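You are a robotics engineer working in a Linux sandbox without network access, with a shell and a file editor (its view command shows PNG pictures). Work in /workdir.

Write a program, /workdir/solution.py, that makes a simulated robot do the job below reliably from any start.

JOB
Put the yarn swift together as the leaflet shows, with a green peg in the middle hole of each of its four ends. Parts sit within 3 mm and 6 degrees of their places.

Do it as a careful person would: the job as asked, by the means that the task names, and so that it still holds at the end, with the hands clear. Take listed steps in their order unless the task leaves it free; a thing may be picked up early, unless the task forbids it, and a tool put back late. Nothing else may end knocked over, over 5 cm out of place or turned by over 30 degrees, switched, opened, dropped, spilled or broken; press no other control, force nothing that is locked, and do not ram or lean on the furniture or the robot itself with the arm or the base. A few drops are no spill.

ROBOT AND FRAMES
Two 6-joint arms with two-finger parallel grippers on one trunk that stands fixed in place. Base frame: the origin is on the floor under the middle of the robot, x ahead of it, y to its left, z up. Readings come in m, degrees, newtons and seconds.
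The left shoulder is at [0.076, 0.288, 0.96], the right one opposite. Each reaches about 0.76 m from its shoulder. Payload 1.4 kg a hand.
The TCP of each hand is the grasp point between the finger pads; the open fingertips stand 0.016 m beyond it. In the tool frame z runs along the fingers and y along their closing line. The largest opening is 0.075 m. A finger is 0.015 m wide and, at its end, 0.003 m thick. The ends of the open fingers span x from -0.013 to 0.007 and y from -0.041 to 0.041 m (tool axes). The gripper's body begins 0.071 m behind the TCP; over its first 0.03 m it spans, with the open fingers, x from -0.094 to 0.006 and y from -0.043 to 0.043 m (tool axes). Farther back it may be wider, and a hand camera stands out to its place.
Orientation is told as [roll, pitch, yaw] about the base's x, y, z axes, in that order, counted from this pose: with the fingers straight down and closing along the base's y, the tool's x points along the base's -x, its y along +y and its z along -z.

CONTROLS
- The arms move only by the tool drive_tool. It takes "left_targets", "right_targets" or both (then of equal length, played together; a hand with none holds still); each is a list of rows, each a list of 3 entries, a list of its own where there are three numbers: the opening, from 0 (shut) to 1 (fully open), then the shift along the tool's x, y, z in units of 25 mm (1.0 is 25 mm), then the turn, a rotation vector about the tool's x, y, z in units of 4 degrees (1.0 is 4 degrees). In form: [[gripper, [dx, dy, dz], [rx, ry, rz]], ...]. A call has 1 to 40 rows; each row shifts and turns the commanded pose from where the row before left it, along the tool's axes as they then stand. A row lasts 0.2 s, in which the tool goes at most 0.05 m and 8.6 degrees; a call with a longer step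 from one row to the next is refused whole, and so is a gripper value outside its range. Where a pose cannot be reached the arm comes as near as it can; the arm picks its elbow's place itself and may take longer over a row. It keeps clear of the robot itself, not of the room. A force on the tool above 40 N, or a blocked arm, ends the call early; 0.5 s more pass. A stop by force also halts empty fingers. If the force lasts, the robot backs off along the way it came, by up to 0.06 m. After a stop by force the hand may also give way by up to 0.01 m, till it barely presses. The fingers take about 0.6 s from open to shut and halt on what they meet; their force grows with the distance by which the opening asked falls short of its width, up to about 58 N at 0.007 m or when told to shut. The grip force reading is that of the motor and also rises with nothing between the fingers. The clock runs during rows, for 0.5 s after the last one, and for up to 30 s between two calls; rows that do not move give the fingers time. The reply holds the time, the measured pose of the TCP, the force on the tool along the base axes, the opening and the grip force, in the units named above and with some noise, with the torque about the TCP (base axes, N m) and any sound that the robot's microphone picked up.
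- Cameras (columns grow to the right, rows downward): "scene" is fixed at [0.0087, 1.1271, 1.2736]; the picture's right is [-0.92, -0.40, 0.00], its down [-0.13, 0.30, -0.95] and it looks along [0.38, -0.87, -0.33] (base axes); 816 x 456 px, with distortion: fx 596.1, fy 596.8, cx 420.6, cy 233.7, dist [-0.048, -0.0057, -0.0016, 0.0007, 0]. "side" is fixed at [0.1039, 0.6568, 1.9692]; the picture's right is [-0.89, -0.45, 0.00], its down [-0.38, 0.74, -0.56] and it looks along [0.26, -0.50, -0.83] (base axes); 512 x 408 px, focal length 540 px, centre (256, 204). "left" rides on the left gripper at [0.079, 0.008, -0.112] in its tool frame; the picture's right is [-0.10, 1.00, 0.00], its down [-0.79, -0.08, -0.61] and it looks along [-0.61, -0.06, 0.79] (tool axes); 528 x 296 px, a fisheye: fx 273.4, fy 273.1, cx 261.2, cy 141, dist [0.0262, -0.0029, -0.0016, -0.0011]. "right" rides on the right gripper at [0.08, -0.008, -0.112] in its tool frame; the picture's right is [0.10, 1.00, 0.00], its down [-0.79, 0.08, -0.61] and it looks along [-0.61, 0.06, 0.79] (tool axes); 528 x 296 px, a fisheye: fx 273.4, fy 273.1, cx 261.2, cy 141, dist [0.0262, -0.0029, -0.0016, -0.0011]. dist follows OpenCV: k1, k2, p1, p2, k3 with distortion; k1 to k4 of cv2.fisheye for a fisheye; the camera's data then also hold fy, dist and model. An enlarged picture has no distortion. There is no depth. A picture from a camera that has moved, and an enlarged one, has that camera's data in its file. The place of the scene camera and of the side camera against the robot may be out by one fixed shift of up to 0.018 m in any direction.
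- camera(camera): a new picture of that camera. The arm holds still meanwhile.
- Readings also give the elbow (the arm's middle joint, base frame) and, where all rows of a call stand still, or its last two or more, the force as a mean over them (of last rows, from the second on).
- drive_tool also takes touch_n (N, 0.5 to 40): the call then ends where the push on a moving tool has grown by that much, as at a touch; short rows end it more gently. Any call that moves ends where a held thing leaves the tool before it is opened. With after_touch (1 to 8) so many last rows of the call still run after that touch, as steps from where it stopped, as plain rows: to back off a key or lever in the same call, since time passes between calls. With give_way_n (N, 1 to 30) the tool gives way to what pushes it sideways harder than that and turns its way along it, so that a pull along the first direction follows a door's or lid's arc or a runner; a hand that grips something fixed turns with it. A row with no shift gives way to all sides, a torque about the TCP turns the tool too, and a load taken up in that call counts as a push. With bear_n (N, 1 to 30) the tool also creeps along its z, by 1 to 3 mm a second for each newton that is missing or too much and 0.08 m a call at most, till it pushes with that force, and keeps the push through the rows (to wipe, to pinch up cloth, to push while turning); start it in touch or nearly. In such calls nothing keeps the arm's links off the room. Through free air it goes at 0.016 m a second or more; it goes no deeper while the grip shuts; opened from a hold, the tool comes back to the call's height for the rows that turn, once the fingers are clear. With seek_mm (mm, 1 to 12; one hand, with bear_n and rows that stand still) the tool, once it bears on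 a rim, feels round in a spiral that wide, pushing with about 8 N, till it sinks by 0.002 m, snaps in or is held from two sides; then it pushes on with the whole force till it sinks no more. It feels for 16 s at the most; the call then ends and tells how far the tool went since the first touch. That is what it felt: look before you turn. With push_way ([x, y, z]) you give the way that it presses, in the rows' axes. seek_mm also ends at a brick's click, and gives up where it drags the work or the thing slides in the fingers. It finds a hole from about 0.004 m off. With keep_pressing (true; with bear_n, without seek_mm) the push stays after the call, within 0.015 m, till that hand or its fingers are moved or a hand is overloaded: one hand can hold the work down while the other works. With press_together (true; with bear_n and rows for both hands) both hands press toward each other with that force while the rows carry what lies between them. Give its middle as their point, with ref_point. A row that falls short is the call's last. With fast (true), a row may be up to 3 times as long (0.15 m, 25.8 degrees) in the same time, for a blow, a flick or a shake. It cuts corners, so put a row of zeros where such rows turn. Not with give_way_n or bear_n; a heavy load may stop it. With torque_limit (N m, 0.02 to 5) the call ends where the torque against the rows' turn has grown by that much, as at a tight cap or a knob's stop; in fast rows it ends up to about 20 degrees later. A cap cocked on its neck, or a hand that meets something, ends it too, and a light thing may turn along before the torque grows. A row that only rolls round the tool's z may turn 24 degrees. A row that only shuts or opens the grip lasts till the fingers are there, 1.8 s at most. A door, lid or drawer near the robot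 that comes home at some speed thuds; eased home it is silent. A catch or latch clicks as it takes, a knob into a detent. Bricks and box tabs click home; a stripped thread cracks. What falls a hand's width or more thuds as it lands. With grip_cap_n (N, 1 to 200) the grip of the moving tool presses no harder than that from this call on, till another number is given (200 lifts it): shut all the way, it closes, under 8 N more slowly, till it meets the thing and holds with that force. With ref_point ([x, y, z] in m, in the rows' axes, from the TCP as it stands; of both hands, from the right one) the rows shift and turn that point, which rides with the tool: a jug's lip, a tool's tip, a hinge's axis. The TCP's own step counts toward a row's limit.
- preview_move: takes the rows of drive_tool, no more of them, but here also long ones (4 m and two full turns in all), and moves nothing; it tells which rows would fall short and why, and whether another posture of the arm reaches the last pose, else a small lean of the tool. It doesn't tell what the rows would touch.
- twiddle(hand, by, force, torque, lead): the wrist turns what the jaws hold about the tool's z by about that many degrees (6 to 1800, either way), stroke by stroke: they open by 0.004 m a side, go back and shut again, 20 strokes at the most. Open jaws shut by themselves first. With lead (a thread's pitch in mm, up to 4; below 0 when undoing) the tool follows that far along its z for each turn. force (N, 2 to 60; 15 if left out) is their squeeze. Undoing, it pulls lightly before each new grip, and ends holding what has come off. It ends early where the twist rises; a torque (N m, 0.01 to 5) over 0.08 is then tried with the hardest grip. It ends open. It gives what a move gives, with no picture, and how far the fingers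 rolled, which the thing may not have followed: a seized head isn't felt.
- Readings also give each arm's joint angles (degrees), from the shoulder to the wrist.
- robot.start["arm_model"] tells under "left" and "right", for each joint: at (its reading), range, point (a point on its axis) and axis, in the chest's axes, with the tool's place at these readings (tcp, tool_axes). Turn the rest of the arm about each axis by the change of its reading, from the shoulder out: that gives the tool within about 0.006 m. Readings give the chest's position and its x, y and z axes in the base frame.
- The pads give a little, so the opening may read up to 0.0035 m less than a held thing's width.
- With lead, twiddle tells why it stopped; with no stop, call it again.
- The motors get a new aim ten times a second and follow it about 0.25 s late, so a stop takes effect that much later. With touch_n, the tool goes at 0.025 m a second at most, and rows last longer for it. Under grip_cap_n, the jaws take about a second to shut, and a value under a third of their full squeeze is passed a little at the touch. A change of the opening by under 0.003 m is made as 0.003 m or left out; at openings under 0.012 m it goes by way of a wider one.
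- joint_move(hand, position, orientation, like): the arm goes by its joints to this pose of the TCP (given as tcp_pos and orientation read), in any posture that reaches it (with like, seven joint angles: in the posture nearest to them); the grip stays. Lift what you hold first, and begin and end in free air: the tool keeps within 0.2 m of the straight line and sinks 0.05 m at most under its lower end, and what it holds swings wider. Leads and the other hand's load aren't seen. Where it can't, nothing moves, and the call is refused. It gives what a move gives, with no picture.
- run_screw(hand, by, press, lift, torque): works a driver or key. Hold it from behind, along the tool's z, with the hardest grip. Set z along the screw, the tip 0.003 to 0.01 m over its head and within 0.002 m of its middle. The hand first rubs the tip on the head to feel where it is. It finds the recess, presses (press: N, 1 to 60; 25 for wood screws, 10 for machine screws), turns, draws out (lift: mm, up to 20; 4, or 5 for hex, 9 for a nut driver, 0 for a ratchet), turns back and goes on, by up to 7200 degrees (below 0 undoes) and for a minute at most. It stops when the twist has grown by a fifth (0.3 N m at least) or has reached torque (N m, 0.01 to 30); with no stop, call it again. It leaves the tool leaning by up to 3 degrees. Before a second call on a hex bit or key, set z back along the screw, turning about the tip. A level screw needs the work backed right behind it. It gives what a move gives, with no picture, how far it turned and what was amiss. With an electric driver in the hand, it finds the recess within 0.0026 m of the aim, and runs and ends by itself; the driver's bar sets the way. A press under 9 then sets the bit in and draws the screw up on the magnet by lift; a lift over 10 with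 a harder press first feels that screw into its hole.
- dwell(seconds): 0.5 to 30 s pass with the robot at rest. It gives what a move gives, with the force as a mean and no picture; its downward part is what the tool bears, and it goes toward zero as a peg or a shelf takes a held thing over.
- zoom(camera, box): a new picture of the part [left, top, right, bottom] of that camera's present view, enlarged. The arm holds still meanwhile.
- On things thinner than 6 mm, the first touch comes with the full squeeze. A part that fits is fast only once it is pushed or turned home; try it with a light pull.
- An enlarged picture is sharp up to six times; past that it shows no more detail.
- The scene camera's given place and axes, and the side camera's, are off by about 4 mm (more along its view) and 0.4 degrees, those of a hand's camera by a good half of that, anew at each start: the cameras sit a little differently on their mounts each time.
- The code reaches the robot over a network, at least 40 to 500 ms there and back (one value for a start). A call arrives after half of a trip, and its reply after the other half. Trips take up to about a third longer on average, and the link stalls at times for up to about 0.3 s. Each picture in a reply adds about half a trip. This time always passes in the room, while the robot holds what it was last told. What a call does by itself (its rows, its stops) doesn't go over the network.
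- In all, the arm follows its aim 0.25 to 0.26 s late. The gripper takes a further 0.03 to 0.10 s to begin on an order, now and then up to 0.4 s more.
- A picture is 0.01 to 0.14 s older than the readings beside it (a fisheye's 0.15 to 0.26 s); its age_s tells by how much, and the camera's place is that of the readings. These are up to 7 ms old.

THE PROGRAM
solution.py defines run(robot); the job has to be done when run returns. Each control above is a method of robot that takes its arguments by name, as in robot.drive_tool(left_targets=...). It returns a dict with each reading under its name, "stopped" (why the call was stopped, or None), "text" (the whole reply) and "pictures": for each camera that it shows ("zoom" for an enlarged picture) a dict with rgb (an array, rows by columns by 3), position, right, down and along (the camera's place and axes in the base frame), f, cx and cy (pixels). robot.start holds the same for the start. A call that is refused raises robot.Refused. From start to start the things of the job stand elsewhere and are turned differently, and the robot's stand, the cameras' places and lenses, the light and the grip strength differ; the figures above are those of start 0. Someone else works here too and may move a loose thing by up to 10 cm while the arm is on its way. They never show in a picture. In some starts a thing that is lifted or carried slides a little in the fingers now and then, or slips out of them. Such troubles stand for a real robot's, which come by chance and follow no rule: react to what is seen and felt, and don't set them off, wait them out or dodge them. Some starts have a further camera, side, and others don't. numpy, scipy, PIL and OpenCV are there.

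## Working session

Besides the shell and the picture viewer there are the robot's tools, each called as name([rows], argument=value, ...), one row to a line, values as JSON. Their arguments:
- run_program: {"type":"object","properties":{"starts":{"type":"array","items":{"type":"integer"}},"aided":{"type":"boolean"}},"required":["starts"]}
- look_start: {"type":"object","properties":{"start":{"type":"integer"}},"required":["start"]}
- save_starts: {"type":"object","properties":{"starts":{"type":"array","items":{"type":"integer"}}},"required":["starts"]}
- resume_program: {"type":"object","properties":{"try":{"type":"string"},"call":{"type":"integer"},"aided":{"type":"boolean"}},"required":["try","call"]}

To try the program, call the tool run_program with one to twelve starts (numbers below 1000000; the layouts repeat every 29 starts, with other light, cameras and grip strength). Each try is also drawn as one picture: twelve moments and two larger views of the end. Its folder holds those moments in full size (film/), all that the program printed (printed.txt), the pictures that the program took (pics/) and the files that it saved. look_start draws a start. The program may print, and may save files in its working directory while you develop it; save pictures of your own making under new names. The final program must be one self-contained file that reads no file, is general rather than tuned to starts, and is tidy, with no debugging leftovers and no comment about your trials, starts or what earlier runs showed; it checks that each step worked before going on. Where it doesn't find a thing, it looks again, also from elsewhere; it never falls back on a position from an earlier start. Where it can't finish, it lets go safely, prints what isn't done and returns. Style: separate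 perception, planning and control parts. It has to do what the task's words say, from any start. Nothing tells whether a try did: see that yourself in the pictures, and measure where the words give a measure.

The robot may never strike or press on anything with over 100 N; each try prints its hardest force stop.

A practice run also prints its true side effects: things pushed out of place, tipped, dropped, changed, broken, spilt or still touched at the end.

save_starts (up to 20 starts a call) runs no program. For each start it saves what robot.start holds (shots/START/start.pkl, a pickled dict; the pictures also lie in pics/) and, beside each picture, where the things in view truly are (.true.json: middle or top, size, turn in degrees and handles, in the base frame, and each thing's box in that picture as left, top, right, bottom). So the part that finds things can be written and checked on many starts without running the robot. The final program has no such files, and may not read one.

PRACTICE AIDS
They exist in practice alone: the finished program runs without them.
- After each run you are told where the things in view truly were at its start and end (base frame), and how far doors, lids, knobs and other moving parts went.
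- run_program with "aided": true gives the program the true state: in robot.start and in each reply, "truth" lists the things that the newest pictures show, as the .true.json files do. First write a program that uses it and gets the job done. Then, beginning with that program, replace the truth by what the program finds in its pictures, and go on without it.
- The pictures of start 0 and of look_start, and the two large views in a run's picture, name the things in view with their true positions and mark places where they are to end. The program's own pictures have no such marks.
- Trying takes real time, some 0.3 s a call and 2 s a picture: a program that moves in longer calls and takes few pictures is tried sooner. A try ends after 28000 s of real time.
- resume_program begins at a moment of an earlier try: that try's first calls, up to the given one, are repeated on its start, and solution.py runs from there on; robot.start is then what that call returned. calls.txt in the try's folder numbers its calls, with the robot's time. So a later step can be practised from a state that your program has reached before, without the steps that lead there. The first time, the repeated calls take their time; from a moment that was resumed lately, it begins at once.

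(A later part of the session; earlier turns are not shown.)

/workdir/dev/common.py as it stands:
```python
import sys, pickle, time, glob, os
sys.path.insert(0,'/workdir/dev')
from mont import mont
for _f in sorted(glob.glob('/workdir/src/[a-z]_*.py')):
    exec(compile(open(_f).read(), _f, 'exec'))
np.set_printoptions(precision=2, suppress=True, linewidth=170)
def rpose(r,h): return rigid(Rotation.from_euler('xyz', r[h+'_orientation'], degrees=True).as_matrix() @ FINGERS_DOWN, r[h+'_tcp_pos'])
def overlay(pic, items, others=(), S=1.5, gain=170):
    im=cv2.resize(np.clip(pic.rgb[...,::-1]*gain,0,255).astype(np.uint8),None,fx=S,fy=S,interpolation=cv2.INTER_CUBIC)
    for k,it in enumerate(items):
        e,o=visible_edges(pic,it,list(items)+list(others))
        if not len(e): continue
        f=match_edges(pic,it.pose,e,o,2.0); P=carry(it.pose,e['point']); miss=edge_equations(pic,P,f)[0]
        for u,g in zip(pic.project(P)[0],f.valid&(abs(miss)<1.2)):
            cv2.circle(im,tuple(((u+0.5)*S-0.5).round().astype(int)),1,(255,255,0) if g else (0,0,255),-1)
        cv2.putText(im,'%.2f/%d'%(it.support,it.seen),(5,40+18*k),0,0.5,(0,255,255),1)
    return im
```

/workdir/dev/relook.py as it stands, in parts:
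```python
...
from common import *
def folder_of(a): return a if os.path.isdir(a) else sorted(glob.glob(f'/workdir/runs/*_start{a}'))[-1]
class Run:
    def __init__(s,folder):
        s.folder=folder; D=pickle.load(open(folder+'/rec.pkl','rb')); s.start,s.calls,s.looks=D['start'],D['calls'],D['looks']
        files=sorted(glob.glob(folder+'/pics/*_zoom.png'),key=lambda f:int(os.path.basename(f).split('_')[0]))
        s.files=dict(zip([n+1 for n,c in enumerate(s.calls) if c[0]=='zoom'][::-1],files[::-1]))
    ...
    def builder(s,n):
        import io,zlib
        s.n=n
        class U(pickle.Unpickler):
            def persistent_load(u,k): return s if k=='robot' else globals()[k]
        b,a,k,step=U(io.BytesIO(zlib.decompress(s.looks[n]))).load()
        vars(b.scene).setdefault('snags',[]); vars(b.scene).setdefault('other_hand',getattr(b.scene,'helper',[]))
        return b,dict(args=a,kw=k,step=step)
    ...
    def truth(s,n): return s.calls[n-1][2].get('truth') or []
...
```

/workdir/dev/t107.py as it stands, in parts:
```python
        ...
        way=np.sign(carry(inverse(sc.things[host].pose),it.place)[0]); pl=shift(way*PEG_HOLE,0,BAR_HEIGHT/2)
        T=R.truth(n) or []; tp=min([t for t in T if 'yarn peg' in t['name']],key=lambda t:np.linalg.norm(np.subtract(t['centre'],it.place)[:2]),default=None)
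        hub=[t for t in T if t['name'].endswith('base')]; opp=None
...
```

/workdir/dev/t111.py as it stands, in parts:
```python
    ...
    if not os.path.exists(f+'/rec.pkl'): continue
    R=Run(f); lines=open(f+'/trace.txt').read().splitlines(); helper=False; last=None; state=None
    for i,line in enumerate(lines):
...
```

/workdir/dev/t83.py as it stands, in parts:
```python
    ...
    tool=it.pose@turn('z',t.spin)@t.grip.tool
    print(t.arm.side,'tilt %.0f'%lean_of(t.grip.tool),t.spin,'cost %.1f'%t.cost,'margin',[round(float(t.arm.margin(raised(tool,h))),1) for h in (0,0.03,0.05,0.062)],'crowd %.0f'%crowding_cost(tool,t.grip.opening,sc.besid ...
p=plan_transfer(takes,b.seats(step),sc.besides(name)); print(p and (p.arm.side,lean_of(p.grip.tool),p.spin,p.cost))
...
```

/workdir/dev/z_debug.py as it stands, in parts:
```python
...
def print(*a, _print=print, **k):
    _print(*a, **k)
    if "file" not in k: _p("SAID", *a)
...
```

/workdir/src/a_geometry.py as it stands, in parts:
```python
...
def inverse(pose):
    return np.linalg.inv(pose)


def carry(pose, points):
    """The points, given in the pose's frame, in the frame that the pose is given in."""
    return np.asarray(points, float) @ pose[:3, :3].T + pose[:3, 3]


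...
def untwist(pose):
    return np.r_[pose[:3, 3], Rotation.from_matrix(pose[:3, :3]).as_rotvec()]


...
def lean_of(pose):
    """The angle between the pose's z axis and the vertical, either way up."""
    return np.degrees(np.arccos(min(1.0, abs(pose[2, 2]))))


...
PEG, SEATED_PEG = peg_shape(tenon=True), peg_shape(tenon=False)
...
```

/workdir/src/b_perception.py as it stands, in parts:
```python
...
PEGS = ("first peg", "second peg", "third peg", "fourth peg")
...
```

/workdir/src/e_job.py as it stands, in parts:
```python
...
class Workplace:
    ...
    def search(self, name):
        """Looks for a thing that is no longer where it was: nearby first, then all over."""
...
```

View /workdir/dev/m1.png

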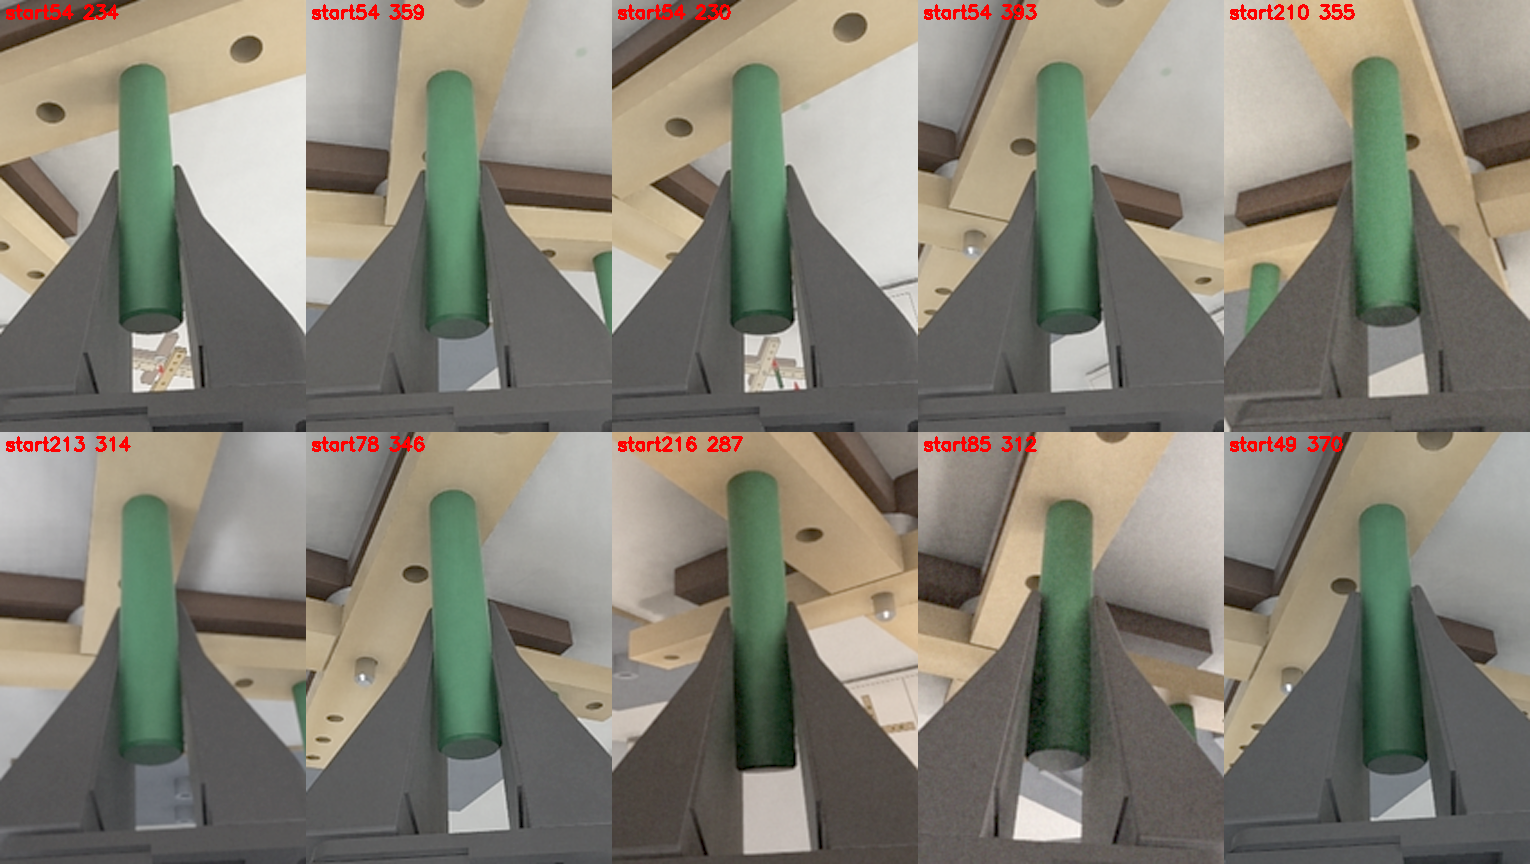

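```bash
cd /workdir; sed -n '/^def fit/,/^class Scene/p' src/b_perception.py | head -330
```

```text
def fit(picture, items, others=()):
    """Moves the camera and the items, each within its doubt, until their edges match.

    Others only hide things. Returns the corrected picture and the moved items.
    """
    prior = block_diag(np.linalg.inv(picture.doubt), *[np.diag(item.spread**-2) for item in items])
    state = np.zeros(len(prior))

    def placed():
        sway = swayed(picture.tool[:3, 3], state[:6])
        return picture.moved(sway), [
            replace(item, pose=(sway if item.held else np.eye(4)) @ item.pose @ swayed(item.pivot, own),
                    support=0.0, seen=0)
            for item, own in zip(items, state[6:].reshape(-1, 6))]

    widest = np.array([item.reach * picture.focal / np.linalg.norm(item.place - picture.eye)
                       for item in items]).clip(3, 40)
    for radii in np.round(np.vstack([widest, np.geomspace(widest, 2, 6), np.full(len(items), 2)])):
        view, current = placed()
        matches, evidence = {}, {}
        for k, item in enumerate(current):
            edges, outline = visible_edges(view, item, current + list(others))
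            if len(edges):
                matches[k] = match_edges(view, item.pose, edges, outline, radii[k])
        for _ in range(3):
            normal, pull = prior.copy(), -prior @ state
            for k, match in matches.items():
                points = carry(current[k].pose, match.edges["point"])
                miss, gradient = edge_equations(view, points, match)
                rows = np.c_[lever(shift(*view.tool[:3, 3]), points, gradient) * (0 if items[k].held else -1),
                             lever(current[k].pose @ shift(*items[k].pivot), points, gradient)]
                scale = max(0.5, radii[k] / 4)
                weight = match.valid / (1 + (miss / scale)**2)**1.5 / (4 * scale**2)
                shared = shared_errors(match, points)
                felt = shared.T * weight
                weighted = rows.T * weight - (felt @ rows).T @ np.linalg.solve(felt @ shared + np.eye(len(felt)), felt)
                columns = np.r_[:6, 6 * k + 6:6 * k + 12]
                normal[np.ix_(columns, columns)] += weighted @ rows
                pull[columns] -= weighted @ miss
                evidence[k] = weighted[6:] @ rows[:, 6:], -weighted[6:] @ miss
            state = state + np.linalg.solve(normal, pull)
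            view, current = placed()
    view.doubt = np.linalg.inv(normal)[:6, :6]
    for k, (information, pull) in evidence.items():
        current[k].doubt = np.linalg.inv(information + np.diag(spread(50, 50, 30, 30)**-2))
        current[k].remainder = current[k].doubt @ pull
        judge(view, current[k], matches[k])
    return view, current


def judge(picture, item, match):
    """Notes how well the picture bears the item out, by its weaker kind of edges."""
    edges = match.edges
    near = match.valid & (abs(edge_equations(picture, carry(item.pose, edges["point"]), match)[0]) < 1.2)
    coloured = match.likeness > 0.25
    good = near & (coloured | (match.contrast > 0.12) | (edges["colour"] == STEEL))
    telling = match.outline | edges["hole"]
    lengthwise = abs(edges["tangent"][:, np.subtract(*item.shape.bounds()).argmin()]) > 0.9999
    shares = [good[group].mean() for group in (telling & lengthwise, telling & ~lengthwise) if group.sum() >= 8]
    item.support = (0.7 * min(shares, default=0.0) + 0.3 * max(shares, default=0.0)) \
        * ramp((good & coloured).sum() / max(good.sum(), 1), 0.05, 0.3)
    item.seen = int(telling.sum())
    item.remoteness = picture.remoteness(item.place)
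    middle, plain = abs(edges["point"][:, 0]) < 0.021, near & (match.contrast > 0.07)
    item.merit = (plain & middle).sum() - 2.0 * (telling & middle & ~plain).sum()


def peaks(score, threshold, gap, count):
    """Map cells of the best scores, at least gap apart."""
    score, found = score.copy(), []
    while len(found) < count and score.max() > threshold:
        i, j = np.unravel_index(score.argmax(), score.shape)
        found.append((i, j))
        cv2.circle(score, (int(j), int(i)), int(gap / MAP_STEP), -1.0, -1)
    return found


def spot_slabs(picture, like, length, width, height, count=4):
    """Level poses at which a rectangle of this likeness and size may lie, best first."""
    like, seen = picture.from_above(like, height)
    evidence = cv2.resize((2 * like - 1) * seen, None, fx=0.5, fy=0.5, interpolation=cv2.INTER_AREA)
    rows, columns = evidence.shape
    side = int(np.hypot(rows, columns)) + 1
    inner = [int(size / MAP_STEP / 4) * 2 + 1 for size in (length, width)]
    outer = [inner[0] + 10, inner[1] + 6]
    best, best_yaw = np.full(evidence.shape, -1, np.float32), np.zeros(evidence.shape)
    for yaw in range(-90, 90, 3):
        warp = cv2.getRotationMatrix2D((columns / 2, rows / 2), -yaw, 1)
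        warp[:, 2] += (side / 2 - columns / 2, side / 2 - rows / 2)
        turned = cv2.warpAffine(evidence, warp, (side, side))
        core, whole = (cv2.boxFilter(turned, -1, tuple(size[::-1]), normalize=False) for size in (inner, outer))
        ring = np.prod(outer) - np.prod(inner)
        score = 0.6 * core / np.prod(inner) - 0.4 * (whole - core) / ring
        score = cv2.warpAffine(score, warp, (columns, rows), flags=cv2.INTER_LINEAR | cv2.WARP_INVERSE_MAP)
        best_yaw[score > best], best = yaw, np.maximum(score, best)
    best = cv2.resize(best, None, fx=2, fy=2, interpolation=cv2.INTER_CUBIC)
    return [level(MAP_X[i], MAP_Y[j], height, best_yaw[i // 2, j // 2])
            for i, j in peaks(best, 0.35, max(0.03, width), count)]


def spot_discs(picture, height, count=4):
    """Level poses at which a white ring with a dark hole may lie, best first."""
    light, seen = picture.from_above(np.log(picture.rgb[..., 1] + 0.05), height)
    white = picture.from_above(whiteness(picture.rgb), height)[0]
    radius = np.hypot(*np.mgrid[-18:19, -18:19]) * MAP_STEP

    def mean(image, near, far):
        kernel = ((radius >= near) & (radius <= far)).astype(np.float32)
        return cv2.filter2D(image, -1, kernel / kernel.sum())

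    face = mean(light, 0.009, 0.019)
    blotchy = np.sqrt(np.maximum(mean(light**2, 0.009, 0.019) - face**2, 0))
    score = np.minimum(face - mean(light, 0, 0.003), 0.5) + np.minimum(face - mean(light, 0.027, 0.034), 0.3)
    score = (score - 3 * blotchy) * (mean(white * seen, 0.009, 0.019) > 0.8) * seen
    return [level(MAP_X[i], MAP_Y[j], height) for i, j in peaks(score, 0.12, 0.03, count)]


def spot_pegs(picture, height, count=6):
    """Poses at which a peg may stand with its shoulder at this height, best first."""
    green = likeness(picture.rgb, GREEN)

    def layer(z):
        like, seen = picture.from_above(green, height + z)
        return cv2.blur((2 * like - 1) * seen, (5, 5))

    body = np.mean([layer(z) for z in np.linspace(0.005, PEG_LENGTH - 0.005, 6)], axis=0)
    ends = np.mean([layer(z) for z in (-0.022, -0.014, PEG_LENGTH + 0.014)], axis=0)
    return [level(MAP_X[i], MAP_Y[j], height) for i, j in peaks(0.7 * body - 0.3 * ends, 0.55, 0.04, count)]


def spot(picture, shape):
    """Guesses at where things of this shape are in the picture."""
    if shape is BOARD:
        like = np.max([likeness(picture.rgb, colour) for colour in (SLATE, WOOD, DARK, GREEN)], axis=0)
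        return [Item(shape, pose, spread(100, 1, 0.3, 15))
                for pose in spot_slabs(picture, like, *BOARD_SIZE[:2], TABLE + BOARD_SIZE[2], count=3)]
    if shape is DISC:
        return [Item(shape, raised(pose, -DISC_HEIGHT / 2), spread(100, 4, 4, 0.01))
                for pose in spot_discs(picture, TABLE + 0.016)]
    if shape is SEATED_PEG:
        return [Item(shape, pose, spread(100, 1, 1, 0.01))
                for height in (SOCKET_TOP, 2 * BAR_HEIGHT + DISC_HEIGHT) for pose in spot_pegs(picture, TABLE + height)]
    if shape is PEG:
        poses = spot_slabs(picture, likeness(picture.rgb, GREEN), PEG_LENGTH, 2 * PEG_RADIUS, TABLE + 0.011)
        return [Item(shape, pose @ turn("z", yaw) @ LYING @ shift(z=-PEG_LENGTH / 2),
                     spread((5, 100), 100, (10, 4), 0.01)) for pose in poses for yaw in (0, 180)]
    length = 2 * shape.bounds()[1][0]
    return [Item(shape, raised(pose, -0.005), spread(100, 8, (0.5, 2), 15))
            for pose in spot_slabs(picture, likeness(picture.rgb, shape.colour), length, BAR_WIDTH, TABLE + 0.022)]


PEGS = ("first peg", "second peg", "third peg", "fourth peg")
BOARDS = ("one board", "other board")
FEET, ARMS = ("base", "cross foot"), ("lower arm", "upper arm")
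STAND = (*FEET, "disc")
SHAPES = {**dict.fromkeys(BOARDS, BOARD), "base": BASE, "cross foot": FOOT, "lower arm": LOWER_ARM,
          "upper arm": UPPER_ARM_BAR, **dict.fromkeys(PEGS, SEATED_PEG), "disc": DISC}
TWINS = {BASE: FOOT, FOOT: BASE, LOWER_ARM: UPPER_ARM_BAR, UPPER_ARM_BAR: LOWER_ARM}


class Scene:
```

```bash
cd /workdir; sed -n '/^class Sighting/,$p' src/b_perception.py; sed -n '/^def peg_shape/,/^[A-Z]/p;/^def cylinder/,/^def [a-bd-z]/p' src/a_geometry.py; grep -n "^def \|^class \|^[A-Z_]* = " src/a_geometry.py | sed -n '/# =/,$p;30,80p' | cut -c1-140
```

```text
class Sighting:
    """What one picture shows: the items found in it, and its camera as corrected by them."""

    def __init__(self, picture, scene):
        self.picture, self.scene, self.items = picture, scene, {}

    def _cover(self, names):
        things = {**self.scene.things, **self.items}
        return [item for name, item in things.items() if name not in (*names, *BOARDS)] + self.scene.other_hand

    def _accept(self, picture, items):
        motion = picture.pose @ inverse(self.picture.pose)
        self.items = {**{name: item.moved(motion) for name, item in self.items.items()}, **items}
        self.picture = picture

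    def in_view(self, item):
        return self.picture.shows(carry(item.pose, item.shape.edges["point"])).mean()

    def recognise(self, guesses, unsure=()):
        """Confirms the guesses; if they fit poorly, tries whether the camera is lower or higher than told."""
        resting = [name for name, item in guesses.items() if not item.held and name not in unsure
                   and self.in_view(item) > (0.1 if name in self.scene.built else 0.5)]
        best, most = None, -np.inf
        for lift in (0.0, -0.006, 0.006):
            trial, motion = copy.copy(self), shift(z=lift)
            trial.picture = self.picture.moved(motion)
            trial.confirm({name: item.moved(motion) if item.held else item for name, item in guesses.items()}, unsure)
            found = [trial.items[name] for name in resting if name in trial.items]
            evidence = sum(item.seen * (item.support - 0.5) for item in found)
            if evidence > 1.15 * most + 10:
                best, most = trial, evidence
                if not resting or evidence > 0.38 * sum(item.seen for item in found):
                    break
        self.picture, self.items = best.picture, best.items

    def confirm(self, guesses, unsure=()):
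        """Fits the guesses together and keeps those that the picture bears out."""
        guesses = {name: item for name, item in guesses.items() if self.in_view(item) > 0.1}
        swift = [name for name in self.scene.built if name in guesses]
        loose = [[name] for name, item in guesses.items()
                 if name not in swift and not item.held and item.shape is not BOARD]
        guesses.update({name: self._better_hold(name, item) for name, item in guesses.items() if item.held})
        for group in [swift] * bool(swift) + loose:
            others = self._cover(guesses) + [item for name, item in guesses.items() if name not in group]
            guesses.update(zip(group, self._better_start([guesses[name] for name in group], others)))
        for name in set(unsure) & set(guesses):
            guess, others = guesses[name], self._cover(guesses) + [guesses[other] for other in guesses if other != name]
            wide = replace(guess, spread=guess.spread * (3, 3, 2, 2, 2, 2))
            starts = [wide.moved(shift(z=height)) for height in (0.0, 0.006, 0.012)]
            guesses[name] = self._best_of(guess, starts, others)
        while guesses:
            picture, items = fit(self.picture, list(guesses.values()), self._cover(guesses))
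            found = {name: item for name, item in zip(guesses, items) if item.found}
            if len(found) == len(guesses):
                return self._accept(picture, found)
            guesses = {name: guesses[name] for name in found}

    def _better_start(self, guesses, others):
        """The guesses as they are, or shifted over the table together if that fits better."""
        motion = slide(self.picture, guesses, guesses + others)[1]
        slid = [guess.moved(motion) for guess in guesses]
        distance, angle = apart(guesses[0].pose, slid[0].pose)
        if distance < 0.003 and angle < 1:
            return guesses

        def borne_out(start):
            items = fit(self.picture, start, others)[1]
            return sum(item.support * item.seen for item in items) / (10 + sum(item.seen for item in items))

        return max(guesses, slid, key=borne_out)

    def _better_hold(self, name, guess):
        """The guess at a held part, allowing for it to have pivoted, slid or been centred between the fingers."""
        tool, others = self.picture.tool, self._cover([name])
        loose = replace(guess, spread=guess.spread * (2, 2, 4, 2, 2, 2))
        slides = [shift(*step * tool[:3, axis]) for step in (0.0025, -0.0025, 0.005, -0.005) for axis in (1, 0)]
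        swings = [shift(z=-sink) @ tool @ turn("y", pivot) @ inverse(tool)
                  for pivot in (0, 4, -4, 8, -8, 13, -13, 19, -19, 26, -26) for sink in (0.0, 0.006, 0.012)]
        return self._best_of(guess, [loose.moved(motion) for motion in swings[:1] + slides + swings[1:]], others)

    def _best_of(self, guess, starts, others):
        """The guess, at the pose of the first fit that is well borne out, or else of the best nearby."""
        def worth(item):
            distance, angle = apart(guess.pose, item.pose)
            return item.found * (item.support - 5 * distance - 0.003 * angle) * np.sqrt(item.seen)

        best = guess
        for count, start in enumerate([guess, *starts]):
            best = max(best, fit(self.picture, [start], others)[1][0], key=worth)
            if best.support > max(0.78, 0.94 - 0.02 * count):
                break
        return replace(guess, pose=best.pose)

    def find_swift(self):
        """Puts the scene's swift where the picture shows it, however it was shifted or its arms spun."""
        scene = self.scene
        stand, rotor = ([name for name in scene.built if (name in STAND) == low] for low in (True, False))

        def best_motion(names, centres, widest, reach):
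            items, pivot = [scene.expected(name) for name in names], scene.swift[:3, 3]
            trials = []
            for centre, yaw in itertools.product(centres, np.arange(-widest, widest + 1, 12)):
                jump = swayed(pivot, (*centre[:2] - pivot[:2], 0, 0, 0, np.radians(yaw)))
                moved = [item.moved(jump) for item in items]
                score, motion = slide(self.picture, moved, moved + self._cover(names), reach)
                trials.append((score * (1 - abs(yaw) / 900), motion @ jump))
            return max(trials, key=lambda trial: trial[0])[1]

        top = scene.things[(rotor or stand)[0]]
        likely = spot_slabs(self.picture, likeness(self.picture.rgb, top.shape.colour),
                            2 * top.shape.bounds()[1][0], BAR_WIDTH, top.place[2] + BAR_HEIGHT / 2)
        centres = [pose[:3, 3] for pose in [scene.swift, *likely]
                   if np.linalg.norm((pose - scene.swift)[:2, 3]) < 0.16
                   and all(np.linalg.norm(pose[:2, 3] - item.place[:2]) > 0.03 for item in self._cover(scene.built)
                           if not item.held)]
        scene.swift = best_motion(rotor or stand, centres, 180 if set(rotor) & set(PEGS) else 84, 0.012) @ scene.swift
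        scene.arrange(scene.built)
        if rotor:
            scene.swift, scene.spin = scene.swift @ turn("z", scene.spin), 0.0
            yaw = yaw_of(best_motion(stand, [scene.swift[:3, 3]], 84, 0.002))
            scene.swift, scene.spin = scene.swift @ turn("z", yaw), -yaw
            scene.arrange(scene.built)

    def is_twin(self, name, item):
        """Whether the middle of this bar could as well be that of its look-alike."""
        if item.shape not in TWINS:
            return False
        twin = Item(TWINS[item.shape], item.pose, spread(1, 1, 0.3, 0.3))
        own = replace(twin, shape=item.shape)
        merits = [fit(self.picture, [guess], self._cover([name]))[1][0].merit for guess in (own, twin)]
        return merits[1] > merits[0] - 25

    def in_line(self, first, second):
        """Whether one of two things hides the other's middle."""
        return any(front.shape.hides(carry(inverse(front.pose) @ back.pose, [np.mean(back.shape.bounds(), axis=0)]),
                                     carry(inverse(front.pose), self.picture.eye))[0]
                   for front, back in ((first, second), (second, first)))

    def _tilts(self):
        """The picture with its camera as told and, while that is in much doubt, tilted either way."""
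        sizes, axes = np.linalg.eigh(self.picture.doubt[3:5, 3:5])
        step = np.r_[0, 0, 0, np.sqrt(sizes[-1]) * axes[:, -1], 0]
        counts = (0, 1, -1, 2, -2) if sizes[-1] > np.radians(2)**2 else (0,)
        return [self.picture.moved(swayed(self.picture.tool[:3, 3], count * step)) for count in counts]

    def discover(self, name):
        """Searches the whole picture for a thing; returns whether it is there."""
        shape = SHAPES[name]
        best = (SURE_SUPPORT - 0.1 * (shape is DISC), None)     # the disc is as light as the table
        taken = [item for other, item in {**self.scene.things, **self.items}.items()
                 if other != name and item.shape.colour == shape.colour]
        gap = 0.15 if shape is BOARD else 0.025 if shape.boxes else 0.05
        may_lie = name in self.scene.lost and name in PEGS
        for picture in self._tilts():
            for guess in spot(picture, shape) + (spot(picture, PEG) if may_lie else []):
                trial = copy.copy(self)
                trial._accept(picture, {})
                if picture.remoteness(guess.place) > FARTHEST_VIEW or trial.in_view(guess) < 0.4 \
                        or any(np.linalg.norm(guess.place[:2] - other.place[:2]) < gap for other in taken):
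                    continue
                trial.confirm({name: guess})
                item = trial.items.get(name)
                if trial.picture is not picture and item.support > best[0] and trial._plainly_shows(name, taken):
                    best = item.support, trial
            if best[0] > 0.92:
                break
        if best[1]:
            self.picture, self.items = best[1].picture, best[1].items
        return bool(best[1])

    def _plainly_shows(self, name, alike):
        """Whether enough of a thing is in view to tell it from its look-alikes."""
        item = self.items[name]
        return self.in_view(item) > (0.5 if item.shape is BOARD else 0.7) and self.picture.shows(item.place[None])[0] \
            and not any(self.in_line(item, other) for other in alike) and not self.is_twin(name, item)
def peg_shape(tenon):
    """A peg along z; the origin is the middle of its shoulder, with the tenon below."""
    b, tip, top = 0.001, 0.0015, SHADED if tenon else GREEN     # a peg in the hand has its top in the shade
    edges = [round_edge((0, 0, PEG_LENGTH), PEG_RADIUS - b, (0, 1), (1, 1), top),
             round_edge((0, 0, PEG_LENGTH - b), PEG_RADIUS, (1, 1), (1, 0), top),
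             round_edge((0, 0, 0), PEG_RADIUS, (0, -1), (1, 0), GREEN)]
    cylinders = [(PEG_RADIUS, 0.0, PEG_LENGTH - b, GREEN)]
    if tenon:
        edges += [round_edge((0, 0, tip - TENON_LENGTH), TENON_RADIUS, (1, -1), (1, 0), WOOD),
                  round_edge((0, 0, -TENON_LENGTH), TENON_RADIUS - tip, (0, -1), (1, -1), WOOD)]
        cylinders.append((TENON_RADIUS, tip - TENON_LENGTH, 0.0, WOOD))
    return Shape(GREEN, np.concatenate(edges), cylinders=cylinders)


def board_shape():
    """The slate-coloured top of a parts board; the origin is its middle."""
    x, y = BOARD_SIZE[0] / 2, BOARD_SIZE[1] / 2
    ring = np.array([(x, y, 0), (-x, y, 0), (-x, -y, 0), (x, -y, 0)])
    edges = [straight_edge(a, b, UP, unit(0.1 * unit(a + b) - UP), SLATE, spacing=0.005)
             for a, b in zip(ring, np.roll(ring, -1, axis=0))]
    return Shape(SLATE, np.concatenate(edges), [(np.array([-x, -y, -BOARD_SIZE[2]]), np.array([x, y, -0.001]))])


BASE = bar_shape(FOOT_LENGTH, DARK, True, pin=True)
136:def forward(side, joints):
140:def joints_of(side, poses, least_slack=0.0):
164:ARM_BALLS = [[(0, 0, 60, 88), (90, 0, 65, 50), (165, 0, 68, 42), (250, 0, 60, 52)],
169:def arm_balls(side, poses):
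176:def balls_gap(first, second):
180:class ArmModel:
229:FINGER_SECTIONS = [(0.016, -0.013, 0.005, 0.003), (0.0, -0.022, 0.006, 0.007),
232:PALM = ((-0.094, -0.048, -0.2), (0.006, 0.048, -0.064))
235:def corners(low, high):
239:def gripper_hulls(opening):
249:def gripper_points(opening):
266:TABLE = 0.74
276:EDGE = np.dtype([("point", float, 3), ("tangent", float, 3), ("face", float, 3),
280:def edge_samples(points, tangents, face, other_face, colour, hole=False):
289:def straight_edge(start, end, face, other_face, colour, spacing=0.002):
296:def round_edge(centre, radius, face, other_face, colour, hole=False):
305:def hole_rims(x, radius, bottom, top, colour):
311:class Shape:
364:def bar_shape(length, colour, notch_up, holes=(), pin=False):
394:def disc_shape():
404:def peg_shape(tenon):
418:def board_shape():
427:BASE = bar_shape(FOOT_LENGTH, DARK, True, pin=True)
428:FOOT = bar_shape(FOOT_LENGTH, DARK, False)
429:LOWER_ARM = bar_shape(ARM_LENGTH, WOOD, True, HOLE_OFFSETS)
430:UPPER_ARM_BAR = bar_shape(ARM_LENGTH, WOOD, False, HOLE_OFFSETS)
433:LYING = turn("y", 90)   # lays a peg on its side, with its top toward +x
434:SOCKET = Shape(SLATE, SEATED_PEG.edges, cylinders=[(0.01, BOARD_SIZE[2] - SOCKET_TOP, 0.0, SLATE)])
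435:SNAG = Shape(SLATE, SEATED_PEG.edges, [np.array([(-0.004,) * 3, (0.004,) * 3])])
436:HAND = Shape(SLATE, SEATED_PEG.edges, [np.array(box) for box in (
438:PEGS_SWEEP = Shape(GREEN, SEATED_PEG.edges, cylinders=[(HOLE_OFFSETS[1] + PEG_RADIUS, 0.0, PEG_LENGTH, GREEN)])
```

```bash
cd /workdir; sed -n '/^class Item/,/^def fit/p' src/b_perception.py | sed -n '14,200p'; sed -n '/^def edge_samples/,/^def bar_shape/p' src/a_geometry.py
```

```text
    @property
    def place(self):
        return self.pose[:3, 3]

    @property
    def reach(self):
        """How far from the item's edges to look for those of the picture."""
        if self.held:
            return 1.6 * self.spread[2]
        most = 0.03 if self.shape is BOARD else 0.014 if self.shape.boxes else 0.01
        return np.clip(1.6 * self.spread[1], 0.004, most)

    @property
    def found(self):
        return self.seen >= 25 and self.support >= 0.55

    def moved(self, motion):
        return replace(self, pose=motion @ self.pose)


def nearest_gap(points, things):
    return min([item.shape.distance(carry(inverse(item.pose), points)).min() for item in things], default=1.0)


def visible_edges(picture, item, scene):
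    """The item's edge samples that the picture should show, with a flag for outline edges."""
    eye = carry(inverse(item.pose), picture.eye)
    edges = item.shape.outline(eye)
    sight = unit(eye - edges["point"])
    one, other = (edges["face"] * sight).sum(axis=1), (edges["other_face"] * sight).sum(axis=1)
    painted = np.isin(edges["colour"], (GREEN, SHADED))
    top = painted & (edges["face"][:, 2] > 0.99)
    # Seen at a flat angle, a peg's top mirrors what lies behind it, so the paint seems to end at the near rim.
    mirrors = top & (one > 0.08) & (one < np.where(edges["colour"] == SHADED, 0.28, 0.44))
    one[mirrors], edges["colour"][mirrors] = -1.0, GREEN
    outline = (one * other < 0) & ~edges["hole"]
    steep = (np.minimum(one, other) > 0.28) & (top | ~painted)
    keep = np.where(edges["hole"], one > 0.15, outline | steep)
    keep &= picture.shows(carry(item.pose, edges["point"]))
    edges, outline = edges[keep], outline[keep]
    lifted = edges["point"] + 0.0002 * (edges["face"] + edges["other_face"])
    lifted[edges["hole"]] += 0.002 * edges["face"][edges["hole"]]
    lifted[(edges["colour"] == GREEN) & (lifted[:, 2] < 0.006), 2] = 0.006     # no seat hides a peg's shoulder
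    keep = np.ones(len(edges), bool)
    for body in scene:
        local = inverse(body.pose)
        keep &= ~body.shape.hides(carry(local @ item.pose, lifted), carry(local, picture.eye))
    return edges[keep], outline[keep]


def edge_frames(picture, pose, edges):
    """Each edge sample's pixel, its direction there, and the outward direction across it."""
    points, rotation = carry(pose, edges["point"]), pose[:3, :3]
    pixels = picture.project(points)[0]
    along = unit(picture.project(points + 1e-4 * edges["tangent"] @ rotation.T)[0] - pixels)
    outward = np.where(edges["hole"][:, None], edges["other_face"], edges["face"] + edges["other_face"])
    lean = picture.project(points + 1e-4 * outward @ rotation.T)[0] - pixels
    across = along[:, ::-1] * (1, -1)
    return pixels, along, across * np.where((across * lean).sum(axis=1) < 0, -1, 1)[:, None]


def slide(picture, items, scene, reach=0.024):
    """How well the items' outlines show at best, and the motion over the table that brings them there."""
    samples = []
    for item in items:
        edges, outline = visible_edges(picture, item, scene)
        edges = edges[(outline | edges["hole"]) & (edges["colour"] == item.shape.colour)]
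        samples.append((edges, carry(item.pose, edges["point"]), edge_frames(picture, item.pose, edges)[2]))
    edges, points, across = (np.concatenate(part) for part in zip(*samples))
    if len(edges) < 10:
        return 0.0, np.eye(4)
    edges, points, across = (part[::1 + len(part) // 120] for part in (edges, points, across))
    steps = np.arange(-reach, reach + 0.001, 0.002)
    shifts = np.array(list(itertools.product(steps, steps, [0.0])))
    best = (-1.0, None)
    for yaw in np.arange(-6, 6.1, 1.5) if items[0].shape.boxes else [0.0]:
        turned = swayed(items[0].place, np.radians([0, 0, 0, 0, 0, yaw]))
        pixels = picture.project(carry(turned, points) + shifts[:, None])[0]
        inner, outer = (picture.sample(picture.rgb, pixels + way * across) for way in (-2.5, 2.5))
        lighter = inner.mean(axis=2) - outer.mean(axis=2)
        contrast = np.linalg.norm(inner - outer, axis=2) / (0.15 + np.minimum(inner, outer).mean(axis=2))
        kind = np.where(edges["hole"], lighter > 0, 1.3 - likenesses(outer, edges["colour"]))
        score = np.sqrt(np.minimum(contrast, 0.4)) * kind * likenesses(inner, edges["colour"])
        score = (score * picture.sample(picture.clear, pixels)).mean(axis=1)
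        score *= 1 - 0.15 * np.linalg.norm(shifts, axis=1) / reach - 0.01 * abs(yaw)
        if score.max() > best[0]:
            best = score.max(), shift(*shifts[score.argmax()]) @ turned
    return best


@dataclass
class Match:
    """Edge samples of a part, each with the picture's edge that was found for it."""
    edges: np.ndarray
    outline: np.ndarray     # whether the sample is on the part's outline
    targets: np.ndarray     # pixels
    across: np.ndarray
    valid: np.ndarray
    likeness: np.ndarray    # of the pixels on the part's side
    contrast: np.ndarray


def match_edges(picture, pose, edges, outline, reach):
    """For each edge sample, the best fitting image edge within reach pixels across it."""
    pixels, along, across = edge_frames(picture, pose, edges)
    steps = np.arange(-reach - 2, reach + 2.01, 0.5)
    track = pixels[:, None] + steps[:, None] * across[:, None]
    colours = sum(picture.sample(picture.rgb, track + side * along[:, None]) for side in (-1, 0, 1)) / 3
    clear = picture.sample(picture.clear, track) > 0.99
    like = likenesses(colours.swapaxes(0, 1), edges["colour"]).T
    slope = np.linalg.norm(colours[:, 2:] - colours[:, :-2], axis=2)[:, 2:-2]
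    light = colours.mean(axis=2)
    inner, outer = like[:, :-8], like[:, 8:]
    darker = light[:, :-8] - light[:, 8:]
    kind = np.where(outline[:, None], 1.15 - outer, 0.3)
    kind[(outline & (edges["colour"] == SHADED))[:, None] & (outer > 0.5)] = 0.0
    kind = np.where(edges["hole"][:, None], darker > 0, kind) * (inner + 0.05)
    here = slope[:, 1:-1]
    contrast = here / (0.15 + np.minimum(light[:, :-8], light[:, 8:]))
    peak = (here >= slope[:, :-2]) & (here >= slope[:, 2:]) & (contrast > 0.035) & clear[:, 4:-4]
    score = peak * np.sqrt(contrast) * kind * np.exp(-(steps[4:-4] / reach)**2)
    best, rows = score.argmax(axis=1), np.arange(len(edges))
    before, at, after = (slope[rows, best + k] for k in range(3))
    offset = steps[best + 4] + 0.25 * (before - after) / np.minimum(before - 2 * at + after, -1e-9)
    valid = (score[rows, best] > 0) & (abs(offset) < reach + 1)
    targets = pixels + np.where(valid, offset, 0)[:, None] * across
    return Match(edges, outline, targets, across, valid, inner[rows, best], contrast[rows, best])


def edge_equations(picture, points, match):
    """Pixel misses, and how they change as each point moves through the room."""
    (pixels, depth), targets, across = picture.project(points), match.targets, match.across
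    slant = (pixels - picture.centre) / picture.focal
    gradient = np.c_[across, -(across * slant).sum(axis=1)] * (picture.focal / depth)[:, None]
    return ((pixels - targets) * across).sum(axis=1), gradient @ picture.pose[:3, :3].T


def lever(pose, points, gradient):
    return np.c_[gradient @ pose[:3, :3], np.cross(points - pose[:3, 3], gradient) @ pose[:3, :3]]


def shared_errors(match, points):
    """Ways in which many edge samples err alike, one to a column, each at its usual size in pixels.

    Blur and shadow shift whole edges, above all those on the table, and a peg's flats alter its girth.
    """
    edges = match.edges
    kinds = edges["kind"][:, None] == np.unique(edges["kind"])
    on_table = points[:, 2] < TABLE + 0.002
    girth = (edges["colour"] == GREEN) & (abs(edges["tangent"][:, 2]) > 0.9)
    return np.c_[kinds * np.where(on_table, 0.6, 0.25)[:, None], 0.25 * match.outline, girth]


def fit(picture, items, others=()):
def edge_samples(points, tangents, face, other_face, colour, hole=False):
    """Points along an edge between two faces; edges between like faces are of one kind."""
    samples = np.zeros(len(points), EDGE)
    for name, value in zip(EDGE.names, (points, tangents, face, other_face, colour, hole)):
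        samples[name] = value
    samples["kind"] = hash((colour, *np.round(np.r_[samples["face"][0], samples["other_face"][0]], 2)))
    return samples


def straight_edge(start, end, face, other_face, colour, spacing=0.002):
    start, run = np.asarray(start, float), np.subtract(end, start)
    count = max(1, round(np.linalg.norm(run) / spacing))
    shares = (np.arange(count)[:, None] + 0.5) / count
    return edge_samples(start + shares * run, unit(run), face, other_face, colour)


def round_edge(centre, radius, face, other_face, colour, hole=False):
    """A circle about z; each of its two faces is given as (radial, axial) normal."""
    count = int(np.clip(radius / (0.00015 if colour in (GREEN, SHADED) else 0.00025), 20, 72))
    angles = (np.arange(count) + 0.5) * 2 * np.pi / count
    radial = np.c_[np.cos(angles), np.sin(angles), 0 * angles]
    normals = [unit(out * radial + up * UP) for out, up in (face, other_face)]
    return edge_samples(centre + radius * radial, np.cross(UP, radial), *normals, colour, hole)


def hole_rims(x, radius, bottom, top, colour):
    return [round_edge((x, 0, z), radius, (0, way), (-1, 0), colour, hole=True)
            for z, way in ((bottom, -1), (top, 1))]


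@dataclass(eq=False)
class Shape:
    """Sharp edges, and the solids (boxes, and cylinders about z) that a part is made of."""
    colour: int
    edges: np.ndarray
    boxes: list = field(default_factory=list)        # (low corner, high corner)
    cylinders: list = field(default_factory=list)    # (radius, bottom, top, colour)

    def bounds(self):
        return self.edges["point"].min(axis=0), self.edges["point"].max(axis=0)

    def outline(self, eye):
        """The edges, with the lines at which the cylinders curve out of sight."""
        pieces, distance = [self.edges], np.hypot(eye[0], eye[1])
        toward = unit([eye[0], eye[1], 0.0])
        for (radius, bottom, top, colour), sign in itertools.product(self.cylinders, (-1, 1)):
            if distance > radius:
                share = radius / distance
                out = share * toward + sign * np.sqrt(1 - share**2) * np.cross(UP, toward)
                pieces.append(straight_edge(radius * out + bottom * UP, radius * out + top * UP,
                                            unit(out + 0.2 * toward), unit(out - 0.2 * toward),
                                            colour, spacing=0.001))
        return np.concatenate(pieces)

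    def distance(self, points):
        """How far each point is from the part; below zero inside it."""
        gaps = [np.maximum(low - points, points - high) for low, high in self.boxes]
        gaps += [np.c_[np.hypot(points[:, 0], points[:, 1]) - radius,
                       np.maximum(bottom - points[:, 2], points[:, 2] - top)]
                 for radius, bottom, top, _ in self.cylinders]
        return np.min([np.linalg.norm(np.maximum(gap, 0), axis=1) + np.minimum(gap.max(axis=1), 0)
                       for gap in gaps], axis=0)

    def hides(self, points, eye):
        """Whether the sight line from each point to the eye passes through the part."""
        rays = eye - points
        rays[abs(rays) < 1e-9] = 1e-9
        hidden = np.zeros(len(points), bool)
        for low, high in self.boxes:
            a, b = (low - points) / rays, (high - points) / rays
            enter, leave = np.minimum(a, b).max(axis=1), np.maximum(a, b).min(axis=1)
            hidden |= (leave > np.maximum(enter, 0)) & (enter < 1)
        for radius, bottom, top, _ in self.cylinders:
            square = (rays[:, :2]**2).sum(axis=1)
            middle = -(points[:, :2] * rays[:, :2]).sum(axis=1) / square
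            half = middle**2 - ((points[:, :2]**2).sum(axis=1) - radius**2) / square
            root = np.sqrt(np.maximum(half, 0))
            a, b = (bottom - points[:, 2]) / rays[:, 2], (top - points[:, 2]) / rays[:, 2]
            enter = np.maximum(middle - root, np.minimum(a, b))
            leave = np.minimum(middle + root, np.maximum(a, b))
            hidden |= (half > 0) & (leave > np.maximum(enter, 0)) & (enter < 1)
        return hidden


def bar_shape(length, colour, notch_up, holes=(), pin=False):
```

```bash
cd /workdir/dev; cat > t116.py <<'E'
"""held pegs: perceived lean against the true one, from the recorded states"""
from relook import *
import re
rows=[]
for f in sorted(sum([glob.glob('/workdir/runs/'+p+'_start*') for p in sys.argv[1].split(',')],[])):
    if not os.path.exists(f+'/rec.pkl'): continue
    R=Run(f); ns=sorted(k for k in R.looks if k>0); end=1e9
    m=re.search(r'#(\d+)[^#]*(RIG|SAID The yarn)',open(f+'/trace.txt').read())
    if m: end=int(m[1])
    S=[R.builder(n)[0] for n in ns]
    for n,b,nb in zip(ns,S,S[1:]):
        if n>end or not b.load or b.load.name not in PEGS: continue
        name=b.load.name; side=b.hand.side
        l=nb.load if nb.load and nb.load.name==name else nb.helper and nb.helper[1]
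        it=nb.scene.things.get(name)
        if not l or l.name!=name or not it or not it.held or it.shape is not PEG or lean_of(it.pose)>20: continue
        T=[t for t in R.truth(n) if 'yarn peg' in t['name'] and np.linalg.norm(np.subtract(t['centre'],carry(it.pose,(0,0,0.034))))<0.02]
        if not T: continue
        d=inverse(b.load.pose)@l.pose; e=untwist(d)
        rows.append((f[-12:],n,side,name,lean_of(it.pose),T[0]['tilt'],np.degrees(np.hypot(e[3],e[4])),1000*e[2],it.support,lean_of(b.load.plan.grip.tool)))
pickle.dump(rows,open('leans.pkl','wb')); print(len(rows))
err=np.array([r[4]-r[5] for r in rows]); print(np.percentile(abs(err),[50,90,95,99,100]).round(1))
import itertools
for key,g in itertools.groupby(rows,key=lambda r:(r[0],r[2],r[3])):
    g=list(g); bad=[r for r in g if abs(r[4]-r[5])>1.6]
    if bad or max(r[6] for r in g)>2: print(key,'tilt %.0f'%g[0][9],'looks',len(g),'bad',len(bad),'jumps',' '.join('#%d:%.1f/%.1f(l%.1f t%d)'%(r[1],r[6],r[7],r[4],r[5]) for r in g if r[6]>1.5)[:150])
E
time python3 t116.py 060,065,067,071,072
```

```text
3416
[0.4 1.  1.7 2.8 7.4]
('060_start174', 'right', 'third peg') tilt 35 looks 17 bad 1 jumps #259:1.7/0.4(l1.7 t0)
('060_start178', 'right', 'first peg') tilt 35 looks 26 bad 21 jumps #269:1.6/0.4(l1.4 t1) #277:1.5/0.5(l1.5 t2)
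('060_start178', 'left', 'first peg') tilt 42 looks 1 bad 1 jumps #360:2.5/0.9(l2.3 t0)
('060_start180', 'right', 'third peg') tilt 42 looks 14 bad 0 jumps #238:3.7/0.2(l3.1 t3)
('060_start181', 'left', 'second peg') tilt 42 looks 1 bad 1 jumps #209:3.5/-0.9(l3.4 t0)
('060_start183', 'left', 'first peg') tilt 42 looks 1 bad 1 jumps #225:2.3/0.6(l2.4 t0)
('060_start185', 'right', 'second peg') tilt 35 looks 10 bad 0 jumps #241:2.2/0.1(l1.8 t1)
('060_start185', 'left', 'third peg') tilt 42 looks 1 bad 1 jumps 
('065_start188', 'left', 'third peg') tilt 35 looks 18 bad 1 jumps #212:1.9/-0.1(l2.1 t3) #260:1.8/0.3(l2.2 t0)
('065_start188', 'left', 'third peg') tilt 35 looks 1 bad 1 jumps 
('065_start188', 'right', 'first peg') tilt 28 looks 57 bad 1 jumps 
('065_start190', 'right', 'first peg') tilt 20 looks 9 bad 1 jumps #171:3.4/1.0(l3.3 t1) #173:3.3/-0.9(l3.1 t3)
('065_start190', 'left', 'third peg') tilt 35 looks 1 bad 1 jumps #308:3.4/0.9(l3.5 t0)
('065_start191', 'right', 'third peg') tilt 20 looks 18 bad 5 jumps #193:1.6/-0.2(l1.8 t1) #203:2.2/1.0(l2.2 t2)
('065_start192', 'left', 'second peg') tilt 20 looks 1 bad 1 jumps #406:2.4/1.5(l2.7 t1)
('065_start192', 'right', 'fourth peg') tilt 28 looks 19 bad 10 jumps #418:1.6/0.9(l1.4 t0)
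('065_start192', 'left', 'second peg') tilt 20 looks 3 bad 3 jumps 
('065_start203', 'right', 'fourth peg') tilt 35 looks 19 bad 13 jumps #328:1.6/0.5(l1.9 t0)
('065_start205', 'right', 'first peg') tilt 28 looks 15 bad 11 jumps #287:1.5/0.9(l1.9 t0)
('065_start207', 'left', 'second peg') tilt 42 looks 1 bad 1 jumps #316:1.8/2.2(l2.0 t0)
('065_start207', 'left', 'fourth peg') tilt 28 looks 1 bad 1 jumps 
('065_start207', 'left', 'fourth peg') tilt 28 looks 3 bad 2 jumps 
('065_start207', 'right', 'second peg') tilt 35 looks 1 bad 1 jumps #430:2.1/0.5(l1.8 t0)
('067_start209', 'right', 'fourth peg') tilt 35 looks 13 bad 7 jumps 
('067_start210', 'right', 'second peg') tilt 42 looks 11 bad 1 jumps 
('067_start212', 'right', 'third peg') tilt 20 looks 21 bad 11 jumps #409:1.8/-0.8(l1.9 t0)
('067_start214', 'left', 'third peg') tilt 42 looks 1 bad 1 jumps #388:1.5/0.2(l1.7 t0)
('067_start215', 'right', 'first peg') tilt 35 looks 9 bad 2 jumps #254:1.6/0.5(l1.5 t0)
('067_start216', 'right', 'second peg') tilt 35 looks 11 bad 3 jumps 
('067_start216', 'right', 'fourth peg') tilt 35 looks 18 bad 9 jumps #232:3.3/-1.5(l3.3 t1)
('067_start216', 'left', 'fourth peg') tilt 35 looks 1 bad 1 jumps #287:2.6/0.7(l2.7 t0)
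('067_start217', 'left', 'third peg') tilt 35 looks 25 bad 1 jumps 
('/071_start48', 'right', 'first peg') tilt 42 looks 17 bad 1 jumps 
('/071_start48', 'left', 'first peg') tilt 20 looks 11 bad 1 jumps #409:2.6/0.5(l1.7 t4) #413:1.6/1.3(l1.6 t1)
('/071_start48', 'right', 'third peg') tilt 58 looks 16 bad 1 jumps 
('/071_start51', 'right', 'second peg') tilt 28 looks 11 bad 8 jumps 
('/071_start51', 'left', 'second peg') tilt 42 looks 1 bad 1 jumps 
('/071_start52', 'left', 'second peg') tilt 35 looks 1 bad 1 jumps #322:2.3/-0.2(l2.0 t0)
('/071_start53', 'left', 'third peg') tilt 42 looks 1 bad 1 jumps 
('/071_start54', 'right', 'second peg') tilt 35 looks 15 bad 8 jumps 
('/071_start54', 'left', 'second peg') tilt 20 looks 1 bad 1 jumps #359:3.4/2.3(l3.8 t0)
('/071_start54', 'left', 'second peg') tilt 20 looks 6 bad 6 jumps 
('/071_start57', 'right', 'third peg') tilt 35 looks 15 bad 1 jumps 
('/071_start57', 'left', 'third peg') tilt 42 looks 1 bad 1 jumps #311:1.6/1.0(l1.9 t0)
('/071_start82', 'right', 'first peg') tilt 35 looks 10 bad 1 jumps #399:1.8/-0.5(l2.0 t1)
('072_start106', 'left', 'third peg') tilt 35 looks 1 bad 1 jumps #230:2.4/-0.5(l2.6 t0)
('072_start106', 'left', 'third peg') tilt 35 looks 2 bad 1 jumps 
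('/072_start48', 'left', 'third peg') tilt 35 looks 1 bad 1 jumps #223:2.3/-0.1(l2.5 t0)
('/072_start54', 'right', 'second peg') tilt 35 looks 11 bad 2 jumps 
('/072_start54', 'right', 'third peg') tilt 35 looks 27 bad 20 jumps #234:2.0/0.2(l1.7 t1) #244:1.6/0.5(l1.7 t2) #280:2.3/-0.0(l1.6 t2) #284:3.0/-0.0(l2.2 t1)
('/072_start54', 'left', 'third peg') tilt 42 looks 1 bad 1 jumps 
('/072_start54', 'left', 'second peg') tilt 20 looks 1 bad 1 jumps #393:3.3/2.0(l4.0 t1)
('/072_start54', 'right', 'fourth peg') tilt 20 looks 14 bad 8 jumps 
('/072_start54', 'left', 'second peg') tilt 20 looks 2 bad 1 jumps #428:1.8/-0.0(l2.1 t1)
('/072_start54', 'right', 'fourth peg') tilt 58 looks 14 bad 3 jumps 
('/072_start54', 'left', 'second peg') tilt 42 looks 18 bad 16 jumps #652:1.9/1.2(l9.3 t7) #655:4.6/0.1(l11.4 t4) #656:4.8/-0.8(l6.6 t4)
('/072_start79', 'right', 'third peg') tilt 35 looks 13 bad 5 jumps #251:1.9/0.2(l2.2 t1) #255:1.7/0.5(l1.5 t1)
('/072_start83', 'right', 'third peg') tilt 35 looks 14 bad 7 jumps #233:1.7/0.5(l1.7 t1)
('/072_start84', 'right', 'first peg') tilt 28 looks 18 bad 6 jumps #270:2.7/-0.4(l2.1 t1) #299:1.5/-1.0(l1.6 t0)
('/072_start86', 'right', 'third peg') tilt 35 looks 12 bad 8 jumps 
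real	0m9.473s
user	0m9.239s
sys	0m0.251s
```

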